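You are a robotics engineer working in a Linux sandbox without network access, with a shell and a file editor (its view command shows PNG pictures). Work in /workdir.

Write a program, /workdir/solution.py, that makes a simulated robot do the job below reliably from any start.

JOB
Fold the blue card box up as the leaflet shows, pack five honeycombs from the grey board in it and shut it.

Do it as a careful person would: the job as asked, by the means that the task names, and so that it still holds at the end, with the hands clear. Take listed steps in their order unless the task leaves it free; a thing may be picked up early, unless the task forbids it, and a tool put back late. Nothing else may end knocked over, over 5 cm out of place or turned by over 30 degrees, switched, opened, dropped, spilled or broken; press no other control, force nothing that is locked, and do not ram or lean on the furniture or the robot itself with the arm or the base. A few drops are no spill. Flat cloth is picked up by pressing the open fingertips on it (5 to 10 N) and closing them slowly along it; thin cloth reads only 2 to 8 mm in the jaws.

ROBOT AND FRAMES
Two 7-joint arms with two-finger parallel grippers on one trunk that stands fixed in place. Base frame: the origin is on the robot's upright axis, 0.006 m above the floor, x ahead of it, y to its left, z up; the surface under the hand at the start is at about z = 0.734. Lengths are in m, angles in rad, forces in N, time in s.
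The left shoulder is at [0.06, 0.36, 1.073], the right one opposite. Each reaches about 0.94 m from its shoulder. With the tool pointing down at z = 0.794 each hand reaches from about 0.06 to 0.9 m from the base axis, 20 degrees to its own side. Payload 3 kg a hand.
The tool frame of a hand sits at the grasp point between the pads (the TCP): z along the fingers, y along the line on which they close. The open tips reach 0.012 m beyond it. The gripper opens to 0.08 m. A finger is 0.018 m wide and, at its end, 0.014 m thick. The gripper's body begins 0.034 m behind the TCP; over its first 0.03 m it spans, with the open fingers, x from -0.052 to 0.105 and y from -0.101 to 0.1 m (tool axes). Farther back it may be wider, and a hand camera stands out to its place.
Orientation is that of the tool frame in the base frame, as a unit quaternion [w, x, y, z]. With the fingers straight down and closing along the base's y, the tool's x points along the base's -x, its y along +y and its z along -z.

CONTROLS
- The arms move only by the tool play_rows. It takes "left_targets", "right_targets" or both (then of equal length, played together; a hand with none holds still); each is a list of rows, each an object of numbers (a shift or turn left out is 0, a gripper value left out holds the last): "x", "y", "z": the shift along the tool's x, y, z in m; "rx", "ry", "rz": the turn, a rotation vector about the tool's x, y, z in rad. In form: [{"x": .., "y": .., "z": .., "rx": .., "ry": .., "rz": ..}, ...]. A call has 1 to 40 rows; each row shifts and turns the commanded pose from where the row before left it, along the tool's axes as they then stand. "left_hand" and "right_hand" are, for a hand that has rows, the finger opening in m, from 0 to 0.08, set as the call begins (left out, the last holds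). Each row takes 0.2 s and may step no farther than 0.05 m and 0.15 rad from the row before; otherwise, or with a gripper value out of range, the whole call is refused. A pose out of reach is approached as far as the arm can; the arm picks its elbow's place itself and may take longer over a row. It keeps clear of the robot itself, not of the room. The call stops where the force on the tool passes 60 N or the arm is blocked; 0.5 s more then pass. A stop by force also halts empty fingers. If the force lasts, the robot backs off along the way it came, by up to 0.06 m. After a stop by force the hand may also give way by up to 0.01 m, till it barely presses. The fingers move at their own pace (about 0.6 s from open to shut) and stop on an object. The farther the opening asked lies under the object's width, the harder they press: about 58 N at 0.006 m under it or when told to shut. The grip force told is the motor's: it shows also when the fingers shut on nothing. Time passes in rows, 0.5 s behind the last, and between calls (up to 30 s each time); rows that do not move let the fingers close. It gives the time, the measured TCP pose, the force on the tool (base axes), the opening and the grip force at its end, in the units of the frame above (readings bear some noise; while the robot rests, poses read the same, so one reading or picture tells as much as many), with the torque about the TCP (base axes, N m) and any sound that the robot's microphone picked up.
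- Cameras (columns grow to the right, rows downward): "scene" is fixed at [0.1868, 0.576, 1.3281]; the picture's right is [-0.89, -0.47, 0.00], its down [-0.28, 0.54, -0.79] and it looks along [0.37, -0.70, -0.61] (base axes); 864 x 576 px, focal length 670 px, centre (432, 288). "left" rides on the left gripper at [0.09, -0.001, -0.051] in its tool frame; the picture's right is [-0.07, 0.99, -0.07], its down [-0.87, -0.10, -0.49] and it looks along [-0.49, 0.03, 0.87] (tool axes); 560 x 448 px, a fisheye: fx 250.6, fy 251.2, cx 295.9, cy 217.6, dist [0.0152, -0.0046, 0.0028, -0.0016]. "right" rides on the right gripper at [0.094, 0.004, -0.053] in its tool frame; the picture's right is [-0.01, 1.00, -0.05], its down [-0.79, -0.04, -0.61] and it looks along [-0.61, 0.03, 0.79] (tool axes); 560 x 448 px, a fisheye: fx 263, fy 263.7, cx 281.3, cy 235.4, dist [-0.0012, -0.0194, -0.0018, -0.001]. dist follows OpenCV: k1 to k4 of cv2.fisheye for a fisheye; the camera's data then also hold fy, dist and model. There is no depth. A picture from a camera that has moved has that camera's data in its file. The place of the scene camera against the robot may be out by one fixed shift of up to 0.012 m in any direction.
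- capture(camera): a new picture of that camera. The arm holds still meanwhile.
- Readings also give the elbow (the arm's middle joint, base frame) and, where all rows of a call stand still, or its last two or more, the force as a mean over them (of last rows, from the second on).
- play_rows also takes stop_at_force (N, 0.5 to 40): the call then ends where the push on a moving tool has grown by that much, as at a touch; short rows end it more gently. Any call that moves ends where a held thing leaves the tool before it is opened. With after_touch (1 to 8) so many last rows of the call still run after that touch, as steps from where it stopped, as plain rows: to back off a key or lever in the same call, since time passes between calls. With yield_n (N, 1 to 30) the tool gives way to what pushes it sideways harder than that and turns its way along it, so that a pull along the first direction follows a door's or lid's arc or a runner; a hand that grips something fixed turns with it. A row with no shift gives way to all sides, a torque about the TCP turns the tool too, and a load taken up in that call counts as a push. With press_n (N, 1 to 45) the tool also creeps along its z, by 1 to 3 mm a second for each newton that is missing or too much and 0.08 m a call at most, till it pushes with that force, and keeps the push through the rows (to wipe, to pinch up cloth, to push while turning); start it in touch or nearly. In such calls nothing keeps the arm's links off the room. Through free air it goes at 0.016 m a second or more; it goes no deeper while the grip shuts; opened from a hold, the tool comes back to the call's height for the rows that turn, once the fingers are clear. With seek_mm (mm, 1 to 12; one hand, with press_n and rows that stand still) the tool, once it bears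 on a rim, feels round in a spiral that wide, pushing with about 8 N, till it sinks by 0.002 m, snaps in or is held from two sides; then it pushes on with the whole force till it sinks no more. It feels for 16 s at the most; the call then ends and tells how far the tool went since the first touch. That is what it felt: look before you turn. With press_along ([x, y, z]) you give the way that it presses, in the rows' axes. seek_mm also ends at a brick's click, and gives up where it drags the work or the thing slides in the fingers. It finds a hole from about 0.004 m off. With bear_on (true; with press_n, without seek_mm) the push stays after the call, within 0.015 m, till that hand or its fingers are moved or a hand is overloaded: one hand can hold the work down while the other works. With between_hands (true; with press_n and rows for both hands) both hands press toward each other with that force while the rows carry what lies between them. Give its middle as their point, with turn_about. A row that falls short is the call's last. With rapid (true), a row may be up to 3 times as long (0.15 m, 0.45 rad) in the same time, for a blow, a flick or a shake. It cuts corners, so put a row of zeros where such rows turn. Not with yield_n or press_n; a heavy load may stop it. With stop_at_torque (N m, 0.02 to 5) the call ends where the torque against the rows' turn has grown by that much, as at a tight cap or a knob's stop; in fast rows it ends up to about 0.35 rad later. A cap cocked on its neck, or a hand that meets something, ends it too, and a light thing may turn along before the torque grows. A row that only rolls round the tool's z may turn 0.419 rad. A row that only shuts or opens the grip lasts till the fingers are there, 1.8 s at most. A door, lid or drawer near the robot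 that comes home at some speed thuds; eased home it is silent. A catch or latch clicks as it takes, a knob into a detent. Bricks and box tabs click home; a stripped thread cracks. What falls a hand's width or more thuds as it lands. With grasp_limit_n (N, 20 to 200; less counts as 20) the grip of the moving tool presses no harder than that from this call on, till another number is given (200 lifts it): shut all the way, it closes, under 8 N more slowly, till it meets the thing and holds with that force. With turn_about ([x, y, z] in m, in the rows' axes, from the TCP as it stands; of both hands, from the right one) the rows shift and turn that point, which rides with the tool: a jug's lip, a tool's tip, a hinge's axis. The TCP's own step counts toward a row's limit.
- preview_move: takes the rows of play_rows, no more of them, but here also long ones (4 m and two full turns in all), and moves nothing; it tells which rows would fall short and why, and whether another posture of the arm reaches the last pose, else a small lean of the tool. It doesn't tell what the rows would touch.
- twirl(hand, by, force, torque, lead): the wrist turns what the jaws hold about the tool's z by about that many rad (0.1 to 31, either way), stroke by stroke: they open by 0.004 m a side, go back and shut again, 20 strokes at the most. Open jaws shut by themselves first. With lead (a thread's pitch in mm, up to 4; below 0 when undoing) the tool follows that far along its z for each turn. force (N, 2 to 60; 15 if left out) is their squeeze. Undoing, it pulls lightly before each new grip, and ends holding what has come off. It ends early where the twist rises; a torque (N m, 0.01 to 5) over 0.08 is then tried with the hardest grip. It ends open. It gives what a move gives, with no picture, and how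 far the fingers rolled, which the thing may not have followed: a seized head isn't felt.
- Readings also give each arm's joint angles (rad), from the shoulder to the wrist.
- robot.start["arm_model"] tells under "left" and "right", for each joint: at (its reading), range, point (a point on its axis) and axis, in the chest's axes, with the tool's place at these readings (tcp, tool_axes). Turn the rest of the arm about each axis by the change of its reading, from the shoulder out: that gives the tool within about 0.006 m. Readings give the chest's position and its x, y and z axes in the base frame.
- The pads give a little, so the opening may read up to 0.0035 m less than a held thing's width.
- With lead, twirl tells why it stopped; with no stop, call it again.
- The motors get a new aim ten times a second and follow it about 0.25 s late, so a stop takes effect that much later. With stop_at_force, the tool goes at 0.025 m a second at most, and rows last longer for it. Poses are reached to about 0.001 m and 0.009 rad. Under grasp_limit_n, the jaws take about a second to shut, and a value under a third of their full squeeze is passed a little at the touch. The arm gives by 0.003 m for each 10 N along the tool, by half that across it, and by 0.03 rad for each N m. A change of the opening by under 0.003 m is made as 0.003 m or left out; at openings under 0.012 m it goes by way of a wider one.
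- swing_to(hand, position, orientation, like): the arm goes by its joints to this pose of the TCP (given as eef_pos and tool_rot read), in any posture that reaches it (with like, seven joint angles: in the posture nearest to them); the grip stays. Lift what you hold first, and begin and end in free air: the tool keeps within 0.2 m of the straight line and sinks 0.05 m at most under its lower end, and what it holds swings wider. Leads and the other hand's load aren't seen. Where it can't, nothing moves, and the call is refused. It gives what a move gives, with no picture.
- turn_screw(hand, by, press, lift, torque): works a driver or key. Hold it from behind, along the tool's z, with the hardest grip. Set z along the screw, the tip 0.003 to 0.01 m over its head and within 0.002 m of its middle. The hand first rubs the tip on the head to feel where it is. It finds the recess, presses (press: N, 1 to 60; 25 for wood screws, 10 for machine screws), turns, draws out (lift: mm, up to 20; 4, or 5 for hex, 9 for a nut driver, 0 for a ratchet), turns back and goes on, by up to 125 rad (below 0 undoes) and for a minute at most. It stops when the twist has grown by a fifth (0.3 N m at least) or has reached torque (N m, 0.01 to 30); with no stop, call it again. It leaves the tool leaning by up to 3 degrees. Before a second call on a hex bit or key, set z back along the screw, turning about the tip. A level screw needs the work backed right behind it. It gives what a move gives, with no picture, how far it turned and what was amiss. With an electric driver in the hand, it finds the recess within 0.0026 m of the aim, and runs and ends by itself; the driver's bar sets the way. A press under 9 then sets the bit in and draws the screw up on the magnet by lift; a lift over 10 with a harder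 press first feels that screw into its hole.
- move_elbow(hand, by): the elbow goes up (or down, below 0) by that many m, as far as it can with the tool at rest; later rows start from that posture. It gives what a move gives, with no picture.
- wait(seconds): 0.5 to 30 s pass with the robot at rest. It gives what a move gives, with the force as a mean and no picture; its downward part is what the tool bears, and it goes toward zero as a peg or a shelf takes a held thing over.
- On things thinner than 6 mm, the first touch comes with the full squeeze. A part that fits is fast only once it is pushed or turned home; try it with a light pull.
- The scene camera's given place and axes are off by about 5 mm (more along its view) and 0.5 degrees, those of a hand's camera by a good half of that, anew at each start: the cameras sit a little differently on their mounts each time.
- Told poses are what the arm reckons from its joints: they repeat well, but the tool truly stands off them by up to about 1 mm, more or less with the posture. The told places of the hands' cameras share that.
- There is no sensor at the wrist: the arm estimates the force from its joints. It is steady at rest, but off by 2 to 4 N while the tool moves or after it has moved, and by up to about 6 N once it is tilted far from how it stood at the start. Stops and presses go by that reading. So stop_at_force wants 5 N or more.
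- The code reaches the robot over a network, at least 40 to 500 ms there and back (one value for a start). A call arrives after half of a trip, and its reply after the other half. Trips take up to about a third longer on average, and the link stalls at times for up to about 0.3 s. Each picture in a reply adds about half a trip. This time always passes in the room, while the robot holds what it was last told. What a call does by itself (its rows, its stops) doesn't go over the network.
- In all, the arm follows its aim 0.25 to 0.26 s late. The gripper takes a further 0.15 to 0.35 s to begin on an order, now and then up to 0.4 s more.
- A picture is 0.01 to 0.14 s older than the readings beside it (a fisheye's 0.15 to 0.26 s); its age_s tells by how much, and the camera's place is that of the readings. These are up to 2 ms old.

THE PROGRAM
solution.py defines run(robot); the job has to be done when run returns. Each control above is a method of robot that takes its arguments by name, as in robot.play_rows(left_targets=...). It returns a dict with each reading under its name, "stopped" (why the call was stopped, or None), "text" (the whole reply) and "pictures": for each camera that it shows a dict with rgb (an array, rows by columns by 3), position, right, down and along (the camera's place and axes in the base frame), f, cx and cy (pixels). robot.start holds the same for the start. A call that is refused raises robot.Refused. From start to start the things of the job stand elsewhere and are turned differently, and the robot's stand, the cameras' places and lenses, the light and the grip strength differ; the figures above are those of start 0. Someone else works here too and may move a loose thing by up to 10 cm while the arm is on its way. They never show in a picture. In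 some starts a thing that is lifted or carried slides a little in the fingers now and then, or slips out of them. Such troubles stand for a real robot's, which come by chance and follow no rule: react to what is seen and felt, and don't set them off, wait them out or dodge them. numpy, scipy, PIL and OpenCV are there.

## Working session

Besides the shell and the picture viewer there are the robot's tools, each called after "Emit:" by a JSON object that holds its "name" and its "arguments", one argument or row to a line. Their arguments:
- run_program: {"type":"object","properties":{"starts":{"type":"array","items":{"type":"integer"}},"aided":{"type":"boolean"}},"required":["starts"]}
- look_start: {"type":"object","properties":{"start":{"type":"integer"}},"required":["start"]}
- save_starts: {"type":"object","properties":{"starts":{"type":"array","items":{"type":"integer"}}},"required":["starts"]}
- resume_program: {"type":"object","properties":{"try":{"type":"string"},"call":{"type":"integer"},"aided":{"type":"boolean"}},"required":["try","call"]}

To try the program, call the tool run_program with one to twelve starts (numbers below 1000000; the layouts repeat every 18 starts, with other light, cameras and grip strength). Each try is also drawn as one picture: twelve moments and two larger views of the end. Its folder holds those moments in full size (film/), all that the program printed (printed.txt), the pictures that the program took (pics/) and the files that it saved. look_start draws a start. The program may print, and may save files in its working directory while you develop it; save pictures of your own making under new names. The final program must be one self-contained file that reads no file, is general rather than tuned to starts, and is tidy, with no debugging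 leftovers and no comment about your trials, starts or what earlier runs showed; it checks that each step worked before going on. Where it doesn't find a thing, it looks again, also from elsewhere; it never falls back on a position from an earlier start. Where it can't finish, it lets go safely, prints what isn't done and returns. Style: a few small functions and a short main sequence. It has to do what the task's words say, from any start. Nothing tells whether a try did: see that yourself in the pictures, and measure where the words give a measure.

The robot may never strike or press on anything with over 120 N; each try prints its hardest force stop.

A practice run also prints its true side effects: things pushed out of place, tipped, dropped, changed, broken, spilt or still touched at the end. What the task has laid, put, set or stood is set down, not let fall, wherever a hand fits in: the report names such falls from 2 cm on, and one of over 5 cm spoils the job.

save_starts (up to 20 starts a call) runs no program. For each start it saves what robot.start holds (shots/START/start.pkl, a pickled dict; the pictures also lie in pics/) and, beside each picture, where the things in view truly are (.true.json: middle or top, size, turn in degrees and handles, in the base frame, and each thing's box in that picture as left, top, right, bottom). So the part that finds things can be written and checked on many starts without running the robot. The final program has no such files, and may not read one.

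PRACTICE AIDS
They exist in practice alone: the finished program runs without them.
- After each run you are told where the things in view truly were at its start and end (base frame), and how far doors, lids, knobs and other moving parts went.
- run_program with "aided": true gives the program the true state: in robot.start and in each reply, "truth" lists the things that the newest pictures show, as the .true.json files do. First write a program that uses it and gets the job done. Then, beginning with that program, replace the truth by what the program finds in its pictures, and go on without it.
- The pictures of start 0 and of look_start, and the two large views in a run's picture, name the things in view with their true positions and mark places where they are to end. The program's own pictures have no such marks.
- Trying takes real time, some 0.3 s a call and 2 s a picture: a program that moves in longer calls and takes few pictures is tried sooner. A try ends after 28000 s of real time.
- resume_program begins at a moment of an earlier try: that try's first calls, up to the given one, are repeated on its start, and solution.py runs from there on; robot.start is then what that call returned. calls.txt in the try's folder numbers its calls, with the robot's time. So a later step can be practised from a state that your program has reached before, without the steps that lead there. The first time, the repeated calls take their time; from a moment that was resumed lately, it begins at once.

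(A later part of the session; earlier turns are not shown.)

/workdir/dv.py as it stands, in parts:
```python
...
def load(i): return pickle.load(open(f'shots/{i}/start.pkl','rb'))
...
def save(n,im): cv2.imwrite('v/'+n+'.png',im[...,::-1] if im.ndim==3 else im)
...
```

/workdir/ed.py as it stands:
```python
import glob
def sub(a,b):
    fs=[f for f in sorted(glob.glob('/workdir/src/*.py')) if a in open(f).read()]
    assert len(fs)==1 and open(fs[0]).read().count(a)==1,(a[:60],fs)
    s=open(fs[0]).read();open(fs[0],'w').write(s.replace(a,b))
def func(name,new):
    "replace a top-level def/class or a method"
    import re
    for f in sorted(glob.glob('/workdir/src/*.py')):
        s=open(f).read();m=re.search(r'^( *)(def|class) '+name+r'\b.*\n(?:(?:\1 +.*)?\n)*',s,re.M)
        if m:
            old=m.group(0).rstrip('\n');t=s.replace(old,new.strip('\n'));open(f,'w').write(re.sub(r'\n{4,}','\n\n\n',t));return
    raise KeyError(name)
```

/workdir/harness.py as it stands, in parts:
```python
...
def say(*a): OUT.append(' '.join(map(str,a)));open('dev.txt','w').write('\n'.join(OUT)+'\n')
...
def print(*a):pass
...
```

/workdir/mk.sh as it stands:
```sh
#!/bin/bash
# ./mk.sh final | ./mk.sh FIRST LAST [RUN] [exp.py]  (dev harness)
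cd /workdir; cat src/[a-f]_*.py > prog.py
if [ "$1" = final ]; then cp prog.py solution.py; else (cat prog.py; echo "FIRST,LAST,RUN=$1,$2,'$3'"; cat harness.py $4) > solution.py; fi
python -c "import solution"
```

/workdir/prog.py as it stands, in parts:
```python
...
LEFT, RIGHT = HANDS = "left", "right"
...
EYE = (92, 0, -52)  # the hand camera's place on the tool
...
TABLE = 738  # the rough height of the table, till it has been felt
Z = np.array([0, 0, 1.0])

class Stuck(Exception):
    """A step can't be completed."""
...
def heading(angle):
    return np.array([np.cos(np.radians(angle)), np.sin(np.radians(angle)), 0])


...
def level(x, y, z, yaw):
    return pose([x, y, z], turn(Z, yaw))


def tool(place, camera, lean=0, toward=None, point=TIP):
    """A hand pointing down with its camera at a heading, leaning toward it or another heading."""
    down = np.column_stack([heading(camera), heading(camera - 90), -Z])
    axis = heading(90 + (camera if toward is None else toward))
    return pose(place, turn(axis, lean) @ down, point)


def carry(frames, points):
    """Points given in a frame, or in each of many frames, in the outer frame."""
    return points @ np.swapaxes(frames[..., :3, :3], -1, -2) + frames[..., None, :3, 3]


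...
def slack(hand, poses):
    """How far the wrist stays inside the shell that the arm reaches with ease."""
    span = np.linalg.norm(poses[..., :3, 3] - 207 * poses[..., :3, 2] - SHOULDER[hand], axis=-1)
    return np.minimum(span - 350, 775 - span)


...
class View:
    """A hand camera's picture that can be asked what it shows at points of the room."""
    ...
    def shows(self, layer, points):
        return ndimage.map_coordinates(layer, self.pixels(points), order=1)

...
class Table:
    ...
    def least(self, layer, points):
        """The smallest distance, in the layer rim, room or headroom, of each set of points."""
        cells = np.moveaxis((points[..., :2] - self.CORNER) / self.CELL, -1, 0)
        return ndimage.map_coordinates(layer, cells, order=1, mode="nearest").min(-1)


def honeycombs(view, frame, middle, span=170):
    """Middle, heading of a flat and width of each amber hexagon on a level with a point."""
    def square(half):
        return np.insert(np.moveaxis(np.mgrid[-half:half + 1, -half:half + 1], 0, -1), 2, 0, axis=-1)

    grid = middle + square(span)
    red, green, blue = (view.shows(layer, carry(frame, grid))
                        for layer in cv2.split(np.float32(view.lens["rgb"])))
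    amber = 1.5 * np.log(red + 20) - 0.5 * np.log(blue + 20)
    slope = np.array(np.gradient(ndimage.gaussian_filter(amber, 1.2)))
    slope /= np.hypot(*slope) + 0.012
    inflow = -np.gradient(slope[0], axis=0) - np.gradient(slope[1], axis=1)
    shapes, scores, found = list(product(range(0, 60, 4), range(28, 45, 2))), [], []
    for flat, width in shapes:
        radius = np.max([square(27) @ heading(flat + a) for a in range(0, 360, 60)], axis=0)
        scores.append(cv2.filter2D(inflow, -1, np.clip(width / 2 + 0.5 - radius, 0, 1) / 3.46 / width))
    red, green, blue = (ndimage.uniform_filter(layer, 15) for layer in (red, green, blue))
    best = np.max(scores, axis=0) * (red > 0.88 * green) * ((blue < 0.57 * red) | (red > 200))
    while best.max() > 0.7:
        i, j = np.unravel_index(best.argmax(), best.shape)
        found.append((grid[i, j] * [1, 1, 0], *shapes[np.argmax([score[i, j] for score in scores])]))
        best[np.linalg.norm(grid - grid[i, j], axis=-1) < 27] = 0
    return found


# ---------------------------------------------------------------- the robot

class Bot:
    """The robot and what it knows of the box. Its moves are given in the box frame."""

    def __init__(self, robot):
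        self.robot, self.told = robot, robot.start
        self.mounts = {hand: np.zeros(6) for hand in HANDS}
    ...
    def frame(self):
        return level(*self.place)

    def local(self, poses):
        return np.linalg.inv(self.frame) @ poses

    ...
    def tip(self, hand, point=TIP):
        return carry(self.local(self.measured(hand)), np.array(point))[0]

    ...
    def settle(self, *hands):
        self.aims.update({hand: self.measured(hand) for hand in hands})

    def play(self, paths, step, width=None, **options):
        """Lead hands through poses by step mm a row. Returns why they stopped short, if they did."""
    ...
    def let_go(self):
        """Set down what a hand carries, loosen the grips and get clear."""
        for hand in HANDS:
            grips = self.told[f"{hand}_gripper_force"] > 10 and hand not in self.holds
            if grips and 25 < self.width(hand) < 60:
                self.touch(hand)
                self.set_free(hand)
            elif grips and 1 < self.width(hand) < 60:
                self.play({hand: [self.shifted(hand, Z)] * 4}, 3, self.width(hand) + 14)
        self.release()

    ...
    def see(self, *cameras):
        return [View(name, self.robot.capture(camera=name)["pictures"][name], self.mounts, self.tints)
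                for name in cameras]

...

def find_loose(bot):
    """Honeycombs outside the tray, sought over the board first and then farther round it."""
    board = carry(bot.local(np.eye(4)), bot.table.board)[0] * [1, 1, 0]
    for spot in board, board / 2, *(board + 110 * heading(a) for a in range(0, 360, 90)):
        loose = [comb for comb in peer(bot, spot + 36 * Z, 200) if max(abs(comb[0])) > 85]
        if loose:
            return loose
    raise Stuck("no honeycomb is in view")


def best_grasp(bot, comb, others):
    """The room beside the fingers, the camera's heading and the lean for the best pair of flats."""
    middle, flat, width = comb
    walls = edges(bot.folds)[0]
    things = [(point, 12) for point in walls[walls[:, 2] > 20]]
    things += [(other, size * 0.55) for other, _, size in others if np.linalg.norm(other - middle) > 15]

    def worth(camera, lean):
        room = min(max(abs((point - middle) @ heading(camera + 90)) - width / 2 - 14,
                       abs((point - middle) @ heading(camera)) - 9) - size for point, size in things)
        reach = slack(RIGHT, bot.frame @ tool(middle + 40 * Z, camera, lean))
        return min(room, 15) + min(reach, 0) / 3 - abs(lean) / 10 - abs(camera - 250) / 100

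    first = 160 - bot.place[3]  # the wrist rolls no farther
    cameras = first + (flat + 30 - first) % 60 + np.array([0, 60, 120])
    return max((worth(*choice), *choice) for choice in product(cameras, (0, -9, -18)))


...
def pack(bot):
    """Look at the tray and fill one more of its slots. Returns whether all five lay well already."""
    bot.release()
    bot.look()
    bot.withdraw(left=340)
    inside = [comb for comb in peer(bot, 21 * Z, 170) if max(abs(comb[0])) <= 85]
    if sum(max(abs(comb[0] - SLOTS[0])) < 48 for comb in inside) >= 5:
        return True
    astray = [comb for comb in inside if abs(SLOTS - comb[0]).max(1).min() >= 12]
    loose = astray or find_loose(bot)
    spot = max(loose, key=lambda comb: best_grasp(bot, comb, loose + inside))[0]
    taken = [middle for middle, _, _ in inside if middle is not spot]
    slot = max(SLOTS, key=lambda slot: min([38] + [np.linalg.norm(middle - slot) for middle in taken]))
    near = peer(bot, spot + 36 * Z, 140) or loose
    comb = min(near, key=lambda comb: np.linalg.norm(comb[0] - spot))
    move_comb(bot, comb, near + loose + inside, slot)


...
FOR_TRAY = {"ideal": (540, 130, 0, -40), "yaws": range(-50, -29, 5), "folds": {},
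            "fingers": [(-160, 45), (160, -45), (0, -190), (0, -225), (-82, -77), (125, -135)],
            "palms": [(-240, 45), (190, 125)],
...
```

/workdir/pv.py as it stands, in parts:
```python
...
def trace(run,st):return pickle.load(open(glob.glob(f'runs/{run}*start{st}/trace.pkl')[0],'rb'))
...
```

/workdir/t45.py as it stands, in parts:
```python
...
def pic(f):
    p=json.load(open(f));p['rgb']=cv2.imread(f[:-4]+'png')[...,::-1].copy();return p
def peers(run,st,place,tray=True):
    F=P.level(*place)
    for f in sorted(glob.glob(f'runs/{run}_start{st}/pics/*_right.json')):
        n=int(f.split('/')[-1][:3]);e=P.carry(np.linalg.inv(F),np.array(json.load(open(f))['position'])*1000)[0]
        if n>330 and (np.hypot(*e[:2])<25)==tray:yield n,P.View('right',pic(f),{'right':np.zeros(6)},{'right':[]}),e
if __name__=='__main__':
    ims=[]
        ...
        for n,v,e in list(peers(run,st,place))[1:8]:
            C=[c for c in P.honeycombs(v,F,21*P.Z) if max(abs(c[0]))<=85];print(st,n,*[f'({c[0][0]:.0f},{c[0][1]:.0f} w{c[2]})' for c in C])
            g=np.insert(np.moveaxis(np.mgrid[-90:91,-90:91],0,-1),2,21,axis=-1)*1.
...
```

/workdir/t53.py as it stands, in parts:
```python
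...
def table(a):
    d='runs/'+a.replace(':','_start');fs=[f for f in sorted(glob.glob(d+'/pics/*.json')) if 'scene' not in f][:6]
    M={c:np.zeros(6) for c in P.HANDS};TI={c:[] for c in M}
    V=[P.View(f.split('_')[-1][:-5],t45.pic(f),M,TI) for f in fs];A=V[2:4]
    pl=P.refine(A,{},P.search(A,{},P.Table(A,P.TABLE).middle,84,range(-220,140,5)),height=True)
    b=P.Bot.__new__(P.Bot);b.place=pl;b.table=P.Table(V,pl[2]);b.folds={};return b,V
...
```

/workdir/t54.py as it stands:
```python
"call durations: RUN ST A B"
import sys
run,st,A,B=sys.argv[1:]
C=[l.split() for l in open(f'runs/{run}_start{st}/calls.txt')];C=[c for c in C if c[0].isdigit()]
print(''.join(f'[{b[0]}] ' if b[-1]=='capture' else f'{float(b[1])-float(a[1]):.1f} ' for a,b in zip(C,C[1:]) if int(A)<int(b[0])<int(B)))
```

Emit:
{"name": "resume_program", "arguments": {
  "try": "072_start147",
  "call": 404,
  "aided": true
}}

```text
start 147: the program ran to its end; ended at 961 s after 18 calls; force stops 0; side effects: none; picture: runs/074_start147/film.png
truly, at the start (base frame, m): blue card box middle [0.395, 0.293, 0.738], turned 9.0 degrees; honeycomb middle [0.647, -0.04, 0.765], turned -89.0 degrees; blue card box inside top [0.395, 0.294, 0.74], turned 9.0 degrees; honeycomb middle [0.628, 0.027, 0.765], turned -176.0 degrees; honeycomb middle [0.478, 0.017, 0.765], turned -140.0 degrees; honeycomb middle [0.5, -0.035, 0.765], turned -83.0 degrees; honeycomb middle [0.567, -0.013, 0.765], turned 64.0 degrees; grey board middle [0.562, 0.003, 0.747], turned 94.0 degrees; blue card box right side middle [0.498, 0.31, 0.738], turned to 0.0 degrees (shut 90.0, open 0.0); blue card box right front ear middle [0.514, 0.209, 0.738], turned to -0.0 degrees (shut 90.0, open 0.0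); blue card box right back ear middle [0.481, 0.407, 0.738], turned to 0.0 degrees (shut 90.0, open 0.0); blue card box front wall middle [0.411, 0.195, 0.738], turned to -0.0 degrees (shut 90.0, open 0.0); blue card box wall top middle [0.415, 0.169, 0.738], turned to -0.0 degrees (shut 90.0, open 0.0); blue card box back wall middle [0.379, 0.391, 0.738], turned to -0.0 degrees (shut 90.0, open 0.0); blue card box inner wall middle [0.419, 0.144, 0.738], turned to 0.0 degrees (shut 90.0, open 0.0); blue card box right lid wing middle [0.456, 0.501, 0.738], turned to 0.0 degrees (shut 90.0, open 0.0)
truly, at the end (base frame, m): blue card box middle [0.425, 0.192, 0.738], turned -24.0 degrees; honeycomb middle [0.429, 0.198, 0.749], turned -81.0 degrees; blue card box inside top [0.425, 0.194, 0.74], turned -24.0 degrees; honeycomb middle [0.415, 0.241, 0.749], turned -141.0 degrees; honeycomb middle [0.469, 0.219, 0.749], turned 100.0 degrees; honeycomb middle [0.459, 0.048, 0.765], turned -154.0 degrees; honeycomb middle [0.5, -0.035, 0.765], turned -83.0 degrees; blue card box wall top middle [0.395, 0.125, 0.783], turned to 89.2 degrees (shut 90.0, open 0.0); blue card box inner wall middle [0.396, 0.129, 0.761], turned to 89.9 degrees (shut 90.0, open 0.0); blue card box front wall middle [0.394, 0.122, 0.761], turned to 89.4 degrees (shut 90.0, open 0.0); blue card box right front ear middle [0.444, 0.104, 0.761], turned to 89.6 degrees (shut 90.0, open 0.0); blue card box left front ear middle [0.347, 0.147, 0.761], turned to 89.6 degrees (shut 90.0, open 0.0); blue card box right side middle [0.499, 0.159, 0.761], turned to 89.6 degrees (shut 90.0, open 0.0); blue card box left side middle [0.35, 0.226, 0.761], turned to 89.8 degrees (shut 90.0, open 0.0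); blue card box right back ear middle [0.506, 0.236, 0.761], turned to 90.2 degrees (shut 90.0, open 0.0); blue card box lid flap middle [0.517, 0.399, 0.869], turned to 55.7 degrees (shut 90.0, open 0.0)
truly, parts that move: blue card box right side turns from 90 (shut) to 0 (open) degrees: 0 at the start, 0 to 145 on the way, 89.6 at the end; blue card box right front ear turns from 90 (shut) to 0 (open) degrees: -0 at the start, -25.1 to 132.5 on the way, 89.6 at the end; blue card box right back ear turns from 90 (shut) to 0 (open) degrees: 0 at the start, -25 to 154.1 on the way, 90.2 at the end; blue card box front wall turns from 90 (shut) to 0 (open) degrees: -0 at the start, -0 to 95.7 on the way, 89.4 at the end; blue card box wall top turns from 90 (shut) to 0 (open) degrees: -0 at the start, -0 to 99.1 on the way, 89.2 at the end; blue card box back wall turns from 90 (shut) to 0 (open) degrees: -0 at the start, -0.3 to 37.1 on the way, 36.8 at the end; blue card box inner wall turns from 90 (shut) to 0 (open) degrees: 0 at the start, 0 to 110.8 on the way, 89.9 at the end; blue card box right lid wing turns from 90 (shut) to 0 (open) degrees: 0 at the start, 0 to 158.8 on the way, 94.1 at the end
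```

```bash
cd /workdir && cat runs/074*/dev.txt
```

```text
start w 36.7 tip [ 118.3 -140.4   25.3] F [-1.1, 0.2, -2.5] 23.0 comb [-0.3 -0.3  8.8] -141.0 0 None
-27.695291463209955 [  -0.2   -0.2 -100. ]
up w 36.7 tip [ 118.6 -140.7   61.3] F [-0.1, -0.4, -1.4] 22.6 comb [ 0.7 -0.6  7.8] -141.0 0 None
go w 36.7 tip [ 103.9 -129.8   61.4] F [1.4, -1.5, -0.3] 22.2 comb [0.1 0.2 8.9] -147.0 0 None
go w 37.4 tip [  89.6 -118.6   61.3] F [-0.2, -1.5, -1.6] 0.2 comb [ 0.2 -0.3 44.8] -154.0 0 None
go w 0.2 tip [  74.6 -107.9   61.2] F [-0.6, 0.0, -1.9] 0.0 comb [18.4 -3.8 44.7] -154.0 0 None
go w 0.2 tip [ 59.9 -96.8  61.5] F [0.6, -1.0, 0.2] 0.1 comb [ 35.5 -10.8  45. ] -154.0 0 None
go w 0.2 tip [ 44.9 -85.8  61.3] F [-0.2, 1.2, -1.8] 0.0 comb [ 51.3 -22.   44.8] -154.0 0 None
go w 0.2 tip [ 30.4 -74.9  61.5] F [0.0, -0.1, -1.5] 0.1 comb [ 64.6 -36.1  44.9] -154.0 0 None
go w 0.2 tip [ 16.  -63.8  61.2] F [-0.5, -0.3, -0.1] 0.0 comb [-70.9  -8.8  60.7] -81.0 0 None
```

```bash
cd /workdir; cat > /tmp/e.py <<'EOF'
import sys;sys.path.insert(0,'/workdir')
from ed import *
func('honeycombs','''
def honeycombs(view, frame, middle, span=170):
    """Middle, heading of a flat and width of each honeycomb whose top is on a level with a point.

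    One that lies shows an amber hexagon; one that stands on its edge, a bar under LYING wide.
    """
    def square(half):
        return np.insert(np.moveaxis(np.mgrid[-half:half + 1, -half:half + 1], 0, -1), 2, 0, axis=-1)

    grid = middle + square(span)
    red, green, blue = (view.shows(layer, carry(frame, grid))
                        for layer in cv2.split(np.float32(view.lens["rgb"])))
    amber = 1.5 * np.log(red + 20) - 0.5 * np.log(blue + 20)
    slope = np.array(np.gradient(ndimage.gaussian_filter(amber, 1.2)))
    slope /= np.hypot(*slope) + 0.012
    inflow = -np.gradient(slope[0], axis=0) - np.gradient(slope[1], axis=1)
    shapes = [*product(range(0, 60, 4), range(LYING, 45, 2)),
              *product(range(0, 180, 5), range(16, LYING, 2))]
    scores, found = [], []
    for flat, width in shapes:
        spans = {0: width, 60: width, 120: width} if width >= LYING else {0: width, 90: 39}
        shape = np.min([size / 2 + 0.5 - abs(square(27) @ heading(flat + a))
                        for a, size in spans.items()], axis=0).clip(0, 1)
        scores.append(cv2.filter2D(inflow, -1, shape / np.hypot(*np.gradient(shape)).sum()))
    red, green, blue = (ndimage.uniform_filter(layer, 15) for layer in (red, green, blue))
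    best = np.max(scores, axis=0) * (red > 0.88 * green) * ((blue < 0.57 * red) | (red > 200))
    while best.max() > 0.7:
        i, j = np.unravel_index(best.argmax(), best.shape)
        found.append((grid[i, j] * [1, 1, 0], *shapes[np.argmax([score[i, j] for score in scores])]))
        best[np.linalg.norm(grid - grid[i, j], axis=-1) < 27] = 0
    return found
''')
sub('''Z = np.array([0, 0, 1.0])''','''LYING = 28  # a honeycomb is wider than this from flat to flat, and thinner from face to face
Z = np.array([0, 0, 1.0])''')
func('peer','''
def peer(bot, spot, height, in_tray=False):
    """The honeycombs in or else outside the tray that the right hand sees from above a spot."""
    spot = spot + (21 if in_tray else 36) * Z
    posts = [tool(spot + height * Z, camera, -15, point=EYE) for camera in range(340, 180, -30)]
    bot.play({RIGHT: max(posts, key=lambda post: min(slack(RIGHT, bot.frame @ post), 25))}, 40)
    bot.settle(RIGHT)
    return [comb for comb in honeycombs(bot.see(RIGHT)[0], bot.frame, spot)
            if (max(abs(comb[0])) <= 85) == in_tray
            and bot.table.least(bot.table.rim, carry(bot.frame, comb[0])) > 0]
''')
func('find_loose','''
def find_loose(bot):
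    """Honeycombs outside the tray, sought over the board, then round it and in front of the box."""
    board = carry(bot.local(np.eye(4)), bot.table.board)[0] * [1, 1, 0]
    ring = [board + 110 * heading(a) for a in range(0, 360, 90)]
    for spot in board, board / 2, *ring, 150 * heading(250):
        loose = peer(bot, spot, 200)
        if loose:
            return loose
    raise Stuck("no honeycomb is in view")
''')
sub('''    first = 160 - bot.place[3]  # the wrist rolls no farther
    cameras = first + (flat + 30 - first) % 60 + np.array([0, 60, 120])
''','''    first = 160 - bot.place[3]  # the wrist rolls no farther
    cameras = first + (flat - first + np.arange(90, 270, 60 if width >= LYING else 180)) % 180
''')
sub('''[comb for comb in peer(bot, 21 * Z, 170) if max(abs(comb[0])) <= 85]''','''peer(bot, 0 * Z, 170, in_tray=True)''')
sub('''peer(bot, spot + 36 * Z, 140) or loose''','''peer(bot, spot, 140, bool(astray)) or loose''')
sub('''grips and 25 < self.width(hand) < 60''','''grips and 12 < self.width(hand) < 60''')
sub('''(0, -190), (0, -225), (-82, -77), (125, -135)]''','''(33, -190), (33, -245), (-82, -77), (125, -135)]''')
EOF
python /tmp/e.py && ./mk.sh final && cat > t55.py <<'EOF'
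"comb detections with scores in peer pictures of an unaided try"
import t45,prog as P,numpy as np,glob,json,inspect,sys
src=inspect.getsource(P.honeycombs).replace('for score in scores])]))','for score in scores])],best[i,j]))').replace('> 0.7:','> 0.62:');exec(src,P.__dict__)
def peers(run,st,F,first=330):
    for f in sorted(glob.glob(f'runs/{run}_start{st}/pics/*_right.json')):
        n=int(f.split('/')[-1][:3]);e=P.carry(np.linalg.inv(F),np.array(json.load(open(f))['position'])*1000)[0]
        if n>first and not glob.glob(f[:-14]+f'{n+1:03d}_left.json'):
            tray=np.hypot(*e[:2])<25;v=P.View('right',t45.pic(f),{'right':np.zeros(6)},{'right':[]})
            yield n,e,v,[c for c in P.honeycombs(v,F,np.r_[e[:2].round(),21 if tray else 36]) if (max(abs(c[0]))<=85)==tray]
fmt=lambda c:f'({c[0][0]:.0f},{c[0][1]:.0f} f{c[1]} w{c[2]} {c[3]:.2f})'
if __name__=='__main__':
    for n,e,v,C in peers('072',147,P.level(425,193,736.5,-24),440):
        if n<560:print(n,e.round(),*map(fmt,C))
EOF
python t55.py
```

```text
446 [ -1.   3. 186.] (32,42 f4 w38 0.94) (-27,39 f4 w38 0.94) (4,6 f4 w38 0.94)
448 [ 243. -102.  232.] (122,-141 f4 w38 0.94) (164,-180 f0 w38 0.93)
450 [ 118. -135.  172.] (121,-139 f4 w38 0.93) (164,-179 f0 w38 0.92)
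465 [ -0.   4. 187.] (31,42 f4 w38 0.94) (-27,40 f4 w38 0.94) (3,7 f4 w38 0.94)
467 [ 242. -102.  234.] (163,-179 f0 w38 0.93)
469 [ 159. -171.  173.] (163,-178 f0 w38 0.94)
486 [ -0.   2. 187.] (-24,-33 f4 w38 0.94) (31,42 f4 w38 0.94) (-27,39 f4 w38 0.94) (3,6 f4 w38 0.93)
489 [ 244. -101.  231.]
491 [122. -49. 232.] (36,-128 f5 w16 0.82)
493 [  37. -120.  173.] (35,-131 f20 w18 0.90)
506 [  0.   4. 187.] (-25,-31 f4 w38 0.95) (-28,41 f4 w38 0.94) (30,43 f4 w38 0.94) (3,8 f4 w38 0.93)
508 [ 243. -103.  232.]
510 [120. -49. 230.] (35,-128 f5 w16 0.82)
512 [  37. -122.  173.] (36,-131 f20 w18 0.90)
526 [ -0.   2. 187.] (-24,-32 f4 w38 0.95) (32,42 f4 w38 0.94) (-27,39 f4 w38 0.94) (4,6 f4 w38 0.94)
528 [ 244. -101.  233.]
530 [123. -49. 231.] (35,-129 f5 w16 0.81)
532 [  37. -120.  172.] (36,-131 f20 w18 0.90)
545 [ -2.   4. 187.] (-25,-31 f4 w38 0.95) (31,42 f4 w38 0.94) (-27,40 f4 w38 0.94) (3,7 f4 w38 0.94)
547 [ 243. -102.  233.]
549 [120. -48. 232.] (35,-128 f5 w16 0.81)
552 [  36. -120.  172.] (36,-132 f20 w18 0.90)
```

```bash
cd /workdir; cat > t56.py <<'EOF'
"RUN ST:x:y:z:yaw.. -> odd detections, and the last tray view in v/a.png"
import t55,prog as P,numpy as np,sys,cv2
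from dv import grid,save
from multiprocessing import Pool
def one(a):
    st,x,y,z,yaw=map(int,a.split(':'));F=P.level(x,y,z-1.5,yaw);s=f'{st} ';odd=[];go=0
    for n,e,v,C in t55.peers(sys.argv[1],st,F,345):
        tray=np.hypot(*e[:2])<25;go|=tray
        if not go:continue
        s+=f"{'|' if tray else ''}{sum(c[3]>.7 for c in C)}";odd+=[f'{n}{t55.fmt(c)}' for c in C if c[3]<.8 or c[2]<28]
        if tray:last=v,C
    v,C=last;g=np.insert(np.moveaxis(np.mgrid[-90:91,-90:91],0,-1),2,21,axis=-1)*1.
    im=np.rot90(np.uint8(np.dstack([v.shows(l,P.carry(F,g)) for l in cv2.split(np.float32(v.lens['rgb']))]))).copy();cv2.putText(im,str(st),(2,14),0,.5,(255,0,0),2)
    print(s,*odd[:6],flush=True);return im
if __name__=='__main__':save('a',grid(Pool(2).map(one,sys.argv[2:]),6))
EOF
timeout 570 python t56.py 072 144:537:73:735:-11 145:537:69:742:-10 146:543:64:750:-11 150:535:82:736:-10 152:568:52:746:-9 153:457:143:743:-25 154:533:68:732:-10 155:537:72:744:-10 159:451:167:742:-24 161:538:74:743:-10
```

```text
144 |055|144|232|322|411|5
146 |054|143|232|322|411|5 399(-2,-159 f44 w34 0.80) 399(-4,-205 f90 w16 0.74)
150 |052|143|233|322|411|5
145 |055|143|232|322|411|5 366(154,-332 f12 w32 0.80) 366(111,-276 f80 w16 0.76)
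152 |055|144|232|322|411|5 363(33,-222 f8 w36 0.75) 407(-120,-128 f52 w34 0.66)
154 |054|054|143|233|322|411|5 387(8,-264 f95 w22 0.77) 387(291,-153 f10 w16 0.65) 427(36,-192 f56 w28 0.67)
153 |055|145|144|233|322|411|5 436(18,-260 f32 w28 0.74)
155 |054|143|233|322|411|5 362(40,-302 f24 w34 0.74) 385(-152,-402 f28 w30 0.62) 407(-16,-286 f85 w18 0.79) 407(48,-304 f56 w28 0.73) 429(-184,-341 f16 w44 0.67) 429(-189,-292 f52 w32 0.66)
159 |053|144|233|322|411|5 365(109,-212 f150 w16 0.73) 387(25,-363 f0 w16 0.66) 409(-13,-330 f30 w18 0.64) 409(4,-362 f25 w24 0.62) 431(16,-377 f30 w20 0.65)
161 |055|144|233|322|411|5 366(3,-208 f28 w36 0.72)
```

View /workdir/v/a.png

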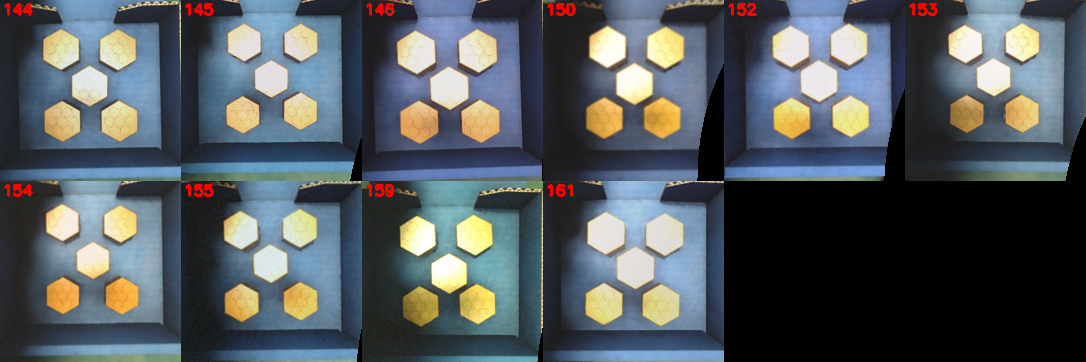

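```bash
cd /workdir && cat > t57.py <<'EOF'
"call durations per gap between captures, lined up"
import sys
run=sys.argv[1]
for st in sys.argv[2:]:
    C=[l.split() for l in open(f'runs/{run}_start{st}/calls.txt')];C=[c for c in C if c[0].isdigit()];n=0;o=[]
    for c in C:
        if c[-1]=='capture':
            if n>2:o.append(f'{n}@{c[0]}' if n>4 else str(n))
            n=0
        else:n+=1
    print(st,*o)
EOF
python t57.py 072 152 144 146 153 154 161
```

```text
152 11@22 3 4 3 9@59 3 3 9@80 3 3 21@113 3 3 11@136 3 3 30@178 3 8@194 3 8@208 3 3 10@230 3 3 9@251 3 3 9@272 6@282 3 3 10@304 3 12@331 12@352 12@373 12@394 12@415 3 16@441
144 11@22 3 4 3 9@59 3 3 9@80 3 3 21@113 3 3 11@136 3 3 27@175 3 8@191 3 9@206 3 3 10@228 3 3 9@249 3 3 10@271 6@281 3 3 10@303 3 12@330 12@351 12@372 12@393 12@414 3 16@440
146 11@22 11@35 3 4 3 9@72 3 3 9@93 3 3 21@126 3 3 11@149 3 3 27@188 3 8@204 3 9@219 3 3 10@241 3 3 9@262 3 3 9@283 6@293 3 3 11@316 3 10@338 3 12@365 12@386 12@407 12@428 12@449 3 16@475
153 11@22 3 4 3 9@59 3 3 10@81 3 3 21@114 3 3 11@137 3 3 27@176 3 8@192 3 9@207 4 3 10@230 3 3 9@251 3 3 9@272 6@282 4 3 11@306 3 11@329 3 10@351 3 12@378 8@395 12@416 12@437 12@458 12@479 3 16@505
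154 11@22 3 4 3 9@59 3 3 9@80 3 3 21@113 3 3 11@136 3 3 27@175 3 8@191 3 9@206 3 3 10@228 3 3 9@249 3 3 11@272 6@282 3 3 11@305 3 10@327 3 8@350 12@371 12@392 12@413 12@434 12@455 3 16@481
161 11@22 3 4 3 10@60 3 3 9@81 3 3 21@114 3 3 11@137 3 3 27@176 3 8@192 3 9@207 4 3 10@230 3 3 9@251 3 3 10@273 6@283 3 3 10@305 3 12@332 12@353 12@374 12@395 13@417 3 16@443
```

```bash
cd /workdir && python t54.py 072 152 284 312; python t54.py 072 146 295 322; python t54.py 072 153 284 335; python t54.py 072 154 284 310;  python t54.py 072 144 283 320; python - <<'EOF'
import pv,glob,numpy as np
for d in sorted(glob.glob('runs/064_*'))[:4]:
    T=pv.trace('064',int(d.split('start')[1]));R=[r for r in T if any('fold_back:' in s for s in r['st'])][-9:]
    print(d[5:],*[r['F']['right'].round().astype(int) for r in R[2:]],'L',*[r['F']['left'].round().astype(int) for r in R[4:7]],R[0]['tip']['right'],R[-1]['tip']['right'])
EOF
grep -h "passed its limit" runs/0[56]*/dev.txt | cut -c1-110
```

```text
2.0 1.3 2.4 [288] [289] 3.7 4.6 1.6 [293] 3.4 2.6 0.8 1.9 8.6 1.1 6.6 2.7 2.0 2.3 [304] 2.2 [306] 2.7 1.1 1.4 [310] [311] 
2.4 1.1 2.4 [299] [300] 4.1 4.6 1.5 [304] 3.3 2.6 0.8 1.9 8.6 1.2 6.5 2.8 1.1 1.1 1.3 [316] [317] 1.6 2.2 [320] [321] 
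2.5 1.2 0.9 2.4 [289] [290] 3.9 4.4 1.7 [294] 2.9 2.7 0.8 2.5 8.7 1.2 6.6 2.9 1.2 1.2 1.3 [306] [307] 1.9 2.0 [310] [311] [312] [313] 4.2 5.1 1.7 [317] 3.2 2.7 0.8 2.7 8.6 1.3 6.6 2.8 1.1 1.2 1.2 [329] [330] 1.9 2.0 [333] [334] 
2.2 1.1 2.5 [288] [289] 3.5 4.4 1.6 [293] 3.4 2.6 0.8 2.2 8.6 1.2 6.6 2.8 0.9 1.2 1.4 [305] [306] 1.8 2.2 [309] 
2.6 1.2 2.3 [287] [288] 3.3 4.7 1.6 [292] 4.6 2.5 0.8 2.2 8.6 1.2 6.7 2.8 2.0 2.4 [303] 2.3 [305] 2.2 1.2 1.7 [309] [310] 3.4 2.7 [313] 3.6 [315] 2.3 [317] 5.0 3.6 
064_start11 [ 2  1 31] [ 1  1 32] [ 2 -1 33] [ 0 -2 32] [ 2 -1 31] [ 0 -2 32] [ 1 -2 31] L [ 3 -2 -4] [ 3 -2 -4] [-3 -6 -5] [-38.7 -43.8   3. ] [-39.6 -43.7   3.1]
064_start12 [ 3  2 31] [ 0  3 32] [ 0  2 31] [-1  2 32] [-1  2 32] [-1  3 30] [ 0  2 30] L [ 1  2 -3] [ 0  2 -3] [-1 -7 -3] [-37.4 -42.2   2.8] [-39.1 -41.4   2.8]
064_start15 [ 1 -3 32] [ 3 -3 32] [ 4 -2 33] [ 4 -4 34] [ 3 -2 32] [ 3 -1 31] [ 4  0 30] L [-8  1 -4] [-5  0 -4] [-2 -4 -3] [-38.6 -44.7   3.2] [-38.1 -44.7   3.4]
064_start16 [-1  0 31] [ 6  5 29] [ 7  6 28] [ 7  3 29] [ 4  3 30] [ 4  3 29] [ 4  2 29] L [-8  2 -4] [-6  1 -4] [-1 -3 -5] [-38.5 -41.5   2.8] [-37.2 -41.2   2.9]
  ! 89 feel_edge:550 {'stopped': 'stopped in row 5 (right hand): the force on the tool passed its limit at 94 
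  ! 153 fold_front:640 {'stopped': 'stopped in row 3 (right hand): the force on the tool passed its limit at 6
  ! 213 fold_front:640 {'stopped': 'stopped in row 3 (right hand): the force on the tool passed its limit at 6
  ! 224 fold_front:640 {'stopped': 'stopped in row 3 (right hand): the force on the tool passed its limit at 6
  ! 234 fold_front:640 {'stopped': 'stopped in row 3 (right hand): the force on the tool passed its limit at 6
  ! 156 exp:930 {'stopped': 'stopped in row 6 (left hand): the force on the tool passed its limit at 62 N (the
  ! 211 fold_front:650 {'stopped': 'stopped in row 3 (right hand): the force on the tool passed its limit at 6
  ! 227 fold_front:650 {'stopped': 'stopped in row 3 (right hand): the force on the tool passed its limit at 6
  ! 243 fold_front:650 {'stopped': 'stopped in row 2 (right hand): the force on the tool passed its limit at 6
  ! 111 relax:389 {'stopped': 'stopped in row 2 (right hand): the force on the tool passed its limit at 60 N (
  ! 125 relax:389 {'stopped': 'stopped in row 2 (right hand): the force on the tool passed its limit at 60 N (
  ! 19 slide:557 {'stopped': 'stopped in row 7 (right hand): the force on the tool passed its limit at 60 N (t
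  ! 30 slide:557 {'stopped': 'stopped in row 9 (right hand): the force on the tool passed its limit at 60 N (t
  ! 187 latch:723 {'stopped': 'stopped in row 3 (left hand): the force on the tool passed its limit at 60 N (t
  ! 283 touch:372 {'stopped': 'stopped in row 6 (left hand): the force on the tool passed its limit at 60 N (t
  ! 336 fold_back:760 {'stopped': 'stopped in row 1 (right hand): the force on the tool passed its limit at 60
  ! 183 latch:725 {'stopped': 'stopped in row 2 (left hand): the force on the tool passed its limit at 64 N (t
  ! 188 latch:730 {'stopped': 'stopped in row 9 (left hand): the force on the tool passed its limit at 60 N (t
  ! 185 latch:727 {'stopped': 'stopped in row 2 (left hand): the force on the tool passed its limit at 60 N (t
  ! 130 relax:398 {'stopped': 'stopped in row 2 (right hand): the force on the tool passed its limit at 60 N (
  ! 188 latch:730 {'stopped': 'stopped in row 3 (left hand): the force on the tool passed its limit at 60 N (t
```

```bash
cd /workdir; cat > exp75.py <<'EOF'
def run(robot):
    bot=Bot(robot);bot.place=np.array([543,64,748.5,-11.]);R=bot.frame[:3,:3]
    def rep(tag):
        r=robot.capture(camera='right');T={t['name'][14:]:t for t in r['truth'] if t['name'].startswith('blue')}
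        say(tag,r['t'],*[f"{h[0]} w{bot.width(h):.1f} {bot.tip(h)} F{R.T@bot.told[h+'_ft_force']}" for h in HANDS],T.get('',{}).get('centre'),T.get('',{}).get('yaw'),T.get('back wall',{}).get('now'),[k for k in bot.told if 'press' in k],(bot.told.get('stopped') or '')[:80])
    rep('start')
    for i in range(3):
        bot.told=robot.play_rows(left_targets=[{}]*4,left_hand=.05);rep('open')
        if i==0:say(bot.told['text'][:1500])
EOF
./mk.sh 0 0 x exp75.py
```

```text
(no output)
```

Emit:
{"name": "resume_program", "arguments": {
  "try": "072_start146",
  "call": 312,
  "aided": true
}}

```text
start 146: the program crashed; ended at 736 s after 1 calls; force stops 0; side effects: cake box is still touched; cake box flap is still touched; picture: runs/075_start146/film.png
truly, at the start (base frame, m): blue card box middle [0.599, 0.105, 0.75], turned -131.0 degrees; honeycomb middle [0.604, -0.256, 0.775], turned -30.0 degrees; blue card box inside top [0.601, 0.104, 0.751], turned -131.0 degrees; honeycomb middle [0.537, -0.099, 0.775], turned -170.0 degrees; honeycomb middle [0.51, -0.154, 0.775], turned 33.0 degrees; honeycomb middle [0.563, -0.193, 0.775], turned -20.0 degrees; honeycomb middle [0.665, -0.212, 0.775], turned -22.0 degrees; blue card box left side middle [0.668, 0.183, 0.75], turned to 0.0 degrees (shut 90.0, open 0.0); blue card box left front ear middle [0.591, 0.25, 0.75], turned to -0.0 degrees (shut 90.0, open 0.0); blue card box left back ear middle [0.742, 0.118, 0.75], turned to 0.0 degrees (shut 90.0, open 0.0); blue card box front wall middle [0.525, 0.17, 0.75], turned to -0.0 degrees (shut 90.0, open 0.0); blue card box wall top middle [0.505, 0.187, 0.75], turned to -0.0 degrees (shut 90.0, open 0.0); blue card box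 back wall middle [0.674, 0.04, 0.75], turned to -0.0 degrees (shut 90.0, open 0.0); blue card box inner wall middle [0.486, 0.204, 0.75], turned to 0.0 degrees (shut 90.0, open 0.0); grey board middle [0.583, -0.182, 0.757], turned 53.0 degrees; blue card box right side middle [0.531, 0.026, 0.75], turned to 0.0 degrees (shut 90.0, open 0.0)
truly, at the end (base frame, m): blue card box middle [0.535, 0.072, 0.752], turned -9.0 degrees; honeycomb middle [0.604, -0.256, 0.775], turned -30.0 degrees; blue card box inside top [0.536, 0.074, 0.754], turned -9.0 degrees; honeycomb middle [0.537, -0.099, 0.775], turned -170.0 degrees; honeycomb middle [0.51, -0.154, 0.775], turned 33.0 degrees; honeycomb middle [0.563, -0.193, 0.775], turned -20.0 degrees; honeycomb middle [0.665, -0.212, 0.775], turned -22.0 degrees; blue card box left front ear middle [0.471, 0.008, 0.773], turned to 89.6 degrees (shut 90.0, open 0.0); blue card box inner wall middle [0.524, 0.003, 0.773], turned to 91.1 degrees (shut 90.0, open 0.0); blue card box front wall middle [0.523, -0.004, 0.773], turned to 89.4 degrees (shut 90.0, open 0.0); blue card box lid flap middle [0.565, 0.254, 0.922], turned to 51.2 degrees (shut 90.0, open 0.0); blue card box wall top middle [0.523, -0.001, 0.795], turned to 88.0 degrees (shut 90.0, open 0.0); blue card box left side middle [0.455, 0.085, 0.775], turned to 89.9 degrees (shut 90.0, open 0.0); blue card box right lid wing middle [0.632, 0.193, 0.86], turned to 93.7 degrees (shut 90.0, open 0.0); blue card box right front ear middle [0.576, -0.009, 0.773], turned to 89.6 degrees (shut 90.0, open 0.0); blue card box lid middle [0.559, 0.217, 0.847], turned to 2.0 degrees (shut 90.0, open 0.0)
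truly, parts that move: blue card box left side turns from 90 (shut) to 0 (open) degrees: 0 at the start, 0 to 147.9 on the way, 89.9 at the end; blue card box left front ear turns from 90 (shut) to 0 (open) degrees: -0 at the start, -33.7 to 130.2 on the way, 89.6 at the end; blue card box left back ear turns from 90 (shut) to 0 (open) degrees: 0 at the start, -33.6 to 150.9 on the way, 88.2 at the end; blue card box front wall turns from 90 (shut) to 0 (open) degrees: -0 at the start, -0 to 95.7 on the way, 89.4 at the end; blue card box wall top turns from 90 (shut) to 0 (open) degrees: -0 at the start, -0 to 99.6 on the way, 88 at the end; blue card box back wall turns from 90 (shut) to 0 (open) degrees: -0 at the start, -0.1 to 11.4 on the way, 11.4 at the end; blue card box inner wall turns from 90 (shut) to 0 (open) degrees: 0 at the start, 0 to 110 on the way, 91.1 at the end; blue card box right side turns from 90 (shut) to 0 (open) degrees: 0 at the start, 0 to 145.2 on the way, 89.9 at the end
Traceback (most recent call last):
  File "solution.py", line 1088, in run
    rep('start')
    ~~~^^^^^^^^^
  File "solution.py", line 1087, in rep
    say(tag,r['t'],*[f"{h[0]} w{bot.width(h):.1f} {bot.tip(h)} F{R.T@bot.told[h+'_ft_force']}" for h in HANDS],T.get('',{}).get('centre'),T.get('',{}).get('yaw'),T.get('back wall',{}).get('now'),[k for k in bot.told if 'press' in k],(bot.told.get('stopped') or '')[:80])
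            ~^^^^^
KeyError: 't'
```

```bash
cd /workdir && cat runs/075*/dev.txt | grep -v -E "joint|elbow|chest|tool_rot|eef" | cut -c1-330
```

```text
cat: 'runs/075*/dev.txt': No such file or directory
```

```bash
cd /workdir && sed -i "s/tag,r\['t'\],/tag,/" exp75.py && ./mk.sh 0 0 x exp75.py
```

```text
(no output)
```

Emit:
{"name": "resume_program", "arguments": {
  "try": "072_start146",
  "call": 312,
  "aided": true
}}

```text
start 146: the program ran to its end; ended at 742 s after 7 calls; force stops 0; side effects: cake box is still touched; picture: runs/076_start146/film.png
truly, at the start (base frame, m): blue card box middle [0.599, 0.105, 0.75], turned -131.0 degrees; honeycomb middle [0.604, -0.256, 0.775], turned -30.0 degrees; blue card box inside top [0.601, 0.104, 0.751], turned -131.0 degrees; honeycomb middle [0.537, -0.099, 0.775], turned -170.0 degrees; honeycomb middle [0.51, -0.154, 0.775], turned 33.0 degrees; honeycomb middle [0.563, -0.193, 0.775], turned -20.0 degrees; honeycomb middle [0.665, -0.212, 0.775], turned -22.0 degrees; blue card box left side middle [0.668, 0.183, 0.75], turned to 0.0 degrees (shut 90.0, open 0.0); blue card box left front ear middle [0.591, 0.25, 0.75], turned to -0.0 degrees (shut 90.0, open 0.0); blue card box left back ear middle [0.742, 0.118, 0.75], turned to 0.0 degrees (shut 90.0, open 0.0); blue card box front wall middle [0.525, 0.17, 0.75], turned to -0.0 degrees (shut 90.0, open 0.0); blue card box wall top middle [0.505, 0.187, 0.75], turned to -0.0 degrees (shut 90.0, open 0.0); blue card box back wall middle [0.674, 0.04, 0.75], turned to -0.0 degrees (shut 90.0, open 0.0); blue card box inner wall middle [0.486, 0.204, 0.75], turned to 0.0 degrees (shut 90.0, open 0.0); grey board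 middle [0.583, -0.182, 0.757], turned 53.0 degrees; blue card box right side middle [0.531, 0.026, 0.75], turned to 0.0 degrees (shut 90.0, open 0.0)
truly, at the end (base frame, m): blue card box middle [0.535, 0.072, 0.75], turned -9.0 degrees; blue card box inside top [0.536, 0.074, 0.751], turned -9.0 degrees; honeycomb middle [0.665, -0.212, 0.775], turned -22.0 degrees; blue card box front wall middle [0.523, -0.004, 0.773], turned to 89.4 degrees (shut 90.0, open 0.0); blue card box wall top middle [0.523, 0.0, 0.795], turned to 88.0 degrees (shut 90.0, open 0.0); blue card box left side middle [0.455, 0.086, 0.773], turned to 89.9 degrees (shut 90.0, open 0.0); blue card box lid flap middle [0.572, 0.297, 0.88], turned to 54.9 degrees (shut 90.0, open 0.0); blue card box right lid wing middle [0.637, 0.221, 0.835], turned to 93.7 degrees (shut 90.0, open 0.0); blue card box lid middle [0.563, 0.241, 0.819], turned to 0.2 degrees (shut 90.0, open 0.0); blue card box left back ear middle [0.492, 0.154, 0.772], turned to 88.4 degrees (shut 90.0, open 0.0); blue card box right side middle [0.616, 0.059, 0.773], turned to 89.9 degrees (shut 90.0, open 0.0); blue card box back wall middle [0.551, 0.166, 0.763], turned to 36.2 degrees (shut 90.0, open 0.0); blue card box right back ear middle [0.603, 0.136, 0.772], turned to 88.7 degrees (shut 90.0, open 0.0); blue card box left lid wing middle [0.487, 0.245, 0.835], turned to 94.6 degrees (shut 90.0, open 0.0); grey board middle [0.583, -0.182, 0.757], turned 53.0 degrees
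truly, parts that move: blue card box left side turns from 90 (shut) to 0 (open) degrees: 0 at the start, 0 to 89.9 on the way, 89.9 at the end; blue card box left front ear turns from 90 (shut) to 0 (open) degrees: -0 at the start, -0 to -0 on the way, -0 at the end; blue card box left back ear turns from 90 (shut) to 0 (open) degrees: 0 at the start, 0 to 88.4 on the way, 88.4 at the end; blue card box front wall turns from 90 (shut) to 0 (open) degrees: -0 at the start, -0 to 89.4 on the way, 89.4 at the end; blue card box wall top turns from 90 (shut) to 0 (open) degrees: -0 at the start, -0 to 88 on the way, 88 at the end; blue card box back wall turns from 90 (shut) to 0 (open) degrees: -0 at the start, -0 to 50.3 on the way, 36.2 at the end; blue card box inner wall turns from 90 (shut) to 0 (open) degrees: 0 at the start, 0 to 0 on the way, 0 at the end; blue card box right side turns from 90 (shut) to 0 (open) degrees: 0 at the start, 0 to 89.9 on the way, 89.9 at the end
```

```bash
cd /workdir && cat runs/076*/dev.txt | grep -v -E "joint|elbow|chest|tool_rot|eef" | cut -c1-330
```

```text
start l w2.8 [ 38.2 197.  157.7] F[-0.2 -1.2 -3.9] r w19.6 [-43.5 -41.2   3.8] F[ 1.7 -0.4 31.2] [0.535, 0.072, 0.752] -9.0 50.3 ['right_still pressing with'] 
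open l w49.6 [ 37.8 197.7 157.8] F[ 0.8  1.7 -0.1] r w19.6 [-43.7 -41.3   3.4] F[ 2.3 -0.4 30. ] [0.535, 0.072, 0.75] -9.0 36.2 ['right_still pressing with'] 
t: 738.5
left_ft_force: [1.1, 1.5, -0.1]
left_mean force: [0.38, 0.91, -0.72]
left_wrist_torque: [-0.17, 0.26, 0.02]
left_width: 0.0496
left_gripper_force: 0.0
right_ft_force: [2.2, -0.8, 30.0]
right_mean force: [2.12, -0.68, 30.06]
right_still pressing with: 30
right_wrist_torque: [-0.05, 0.25, 0.07]
right_width: 0.0196
right_gripper_force: 0.0
open l w49.6 [ 37.8 197.7 157.8] F[ 0.6  1.4 -0.2] r w19.6 [-43.7 -41.3   3.4] F[ 2.3 -0.4 29.9] [0.535, 0.072, 0.75] -9.0 36.2 ['right_still pressing with'] 
open l w49.6 [ 37.8 197.7 157.8] F[0.8 1.5 0.2] r w19.6 [-43.7 -41.3   3.4] F[ 2.2 -0.4 29.9] [0.535, 0.072, 0.75] -9.0 36.2 ['right_still pressing with'] 
```

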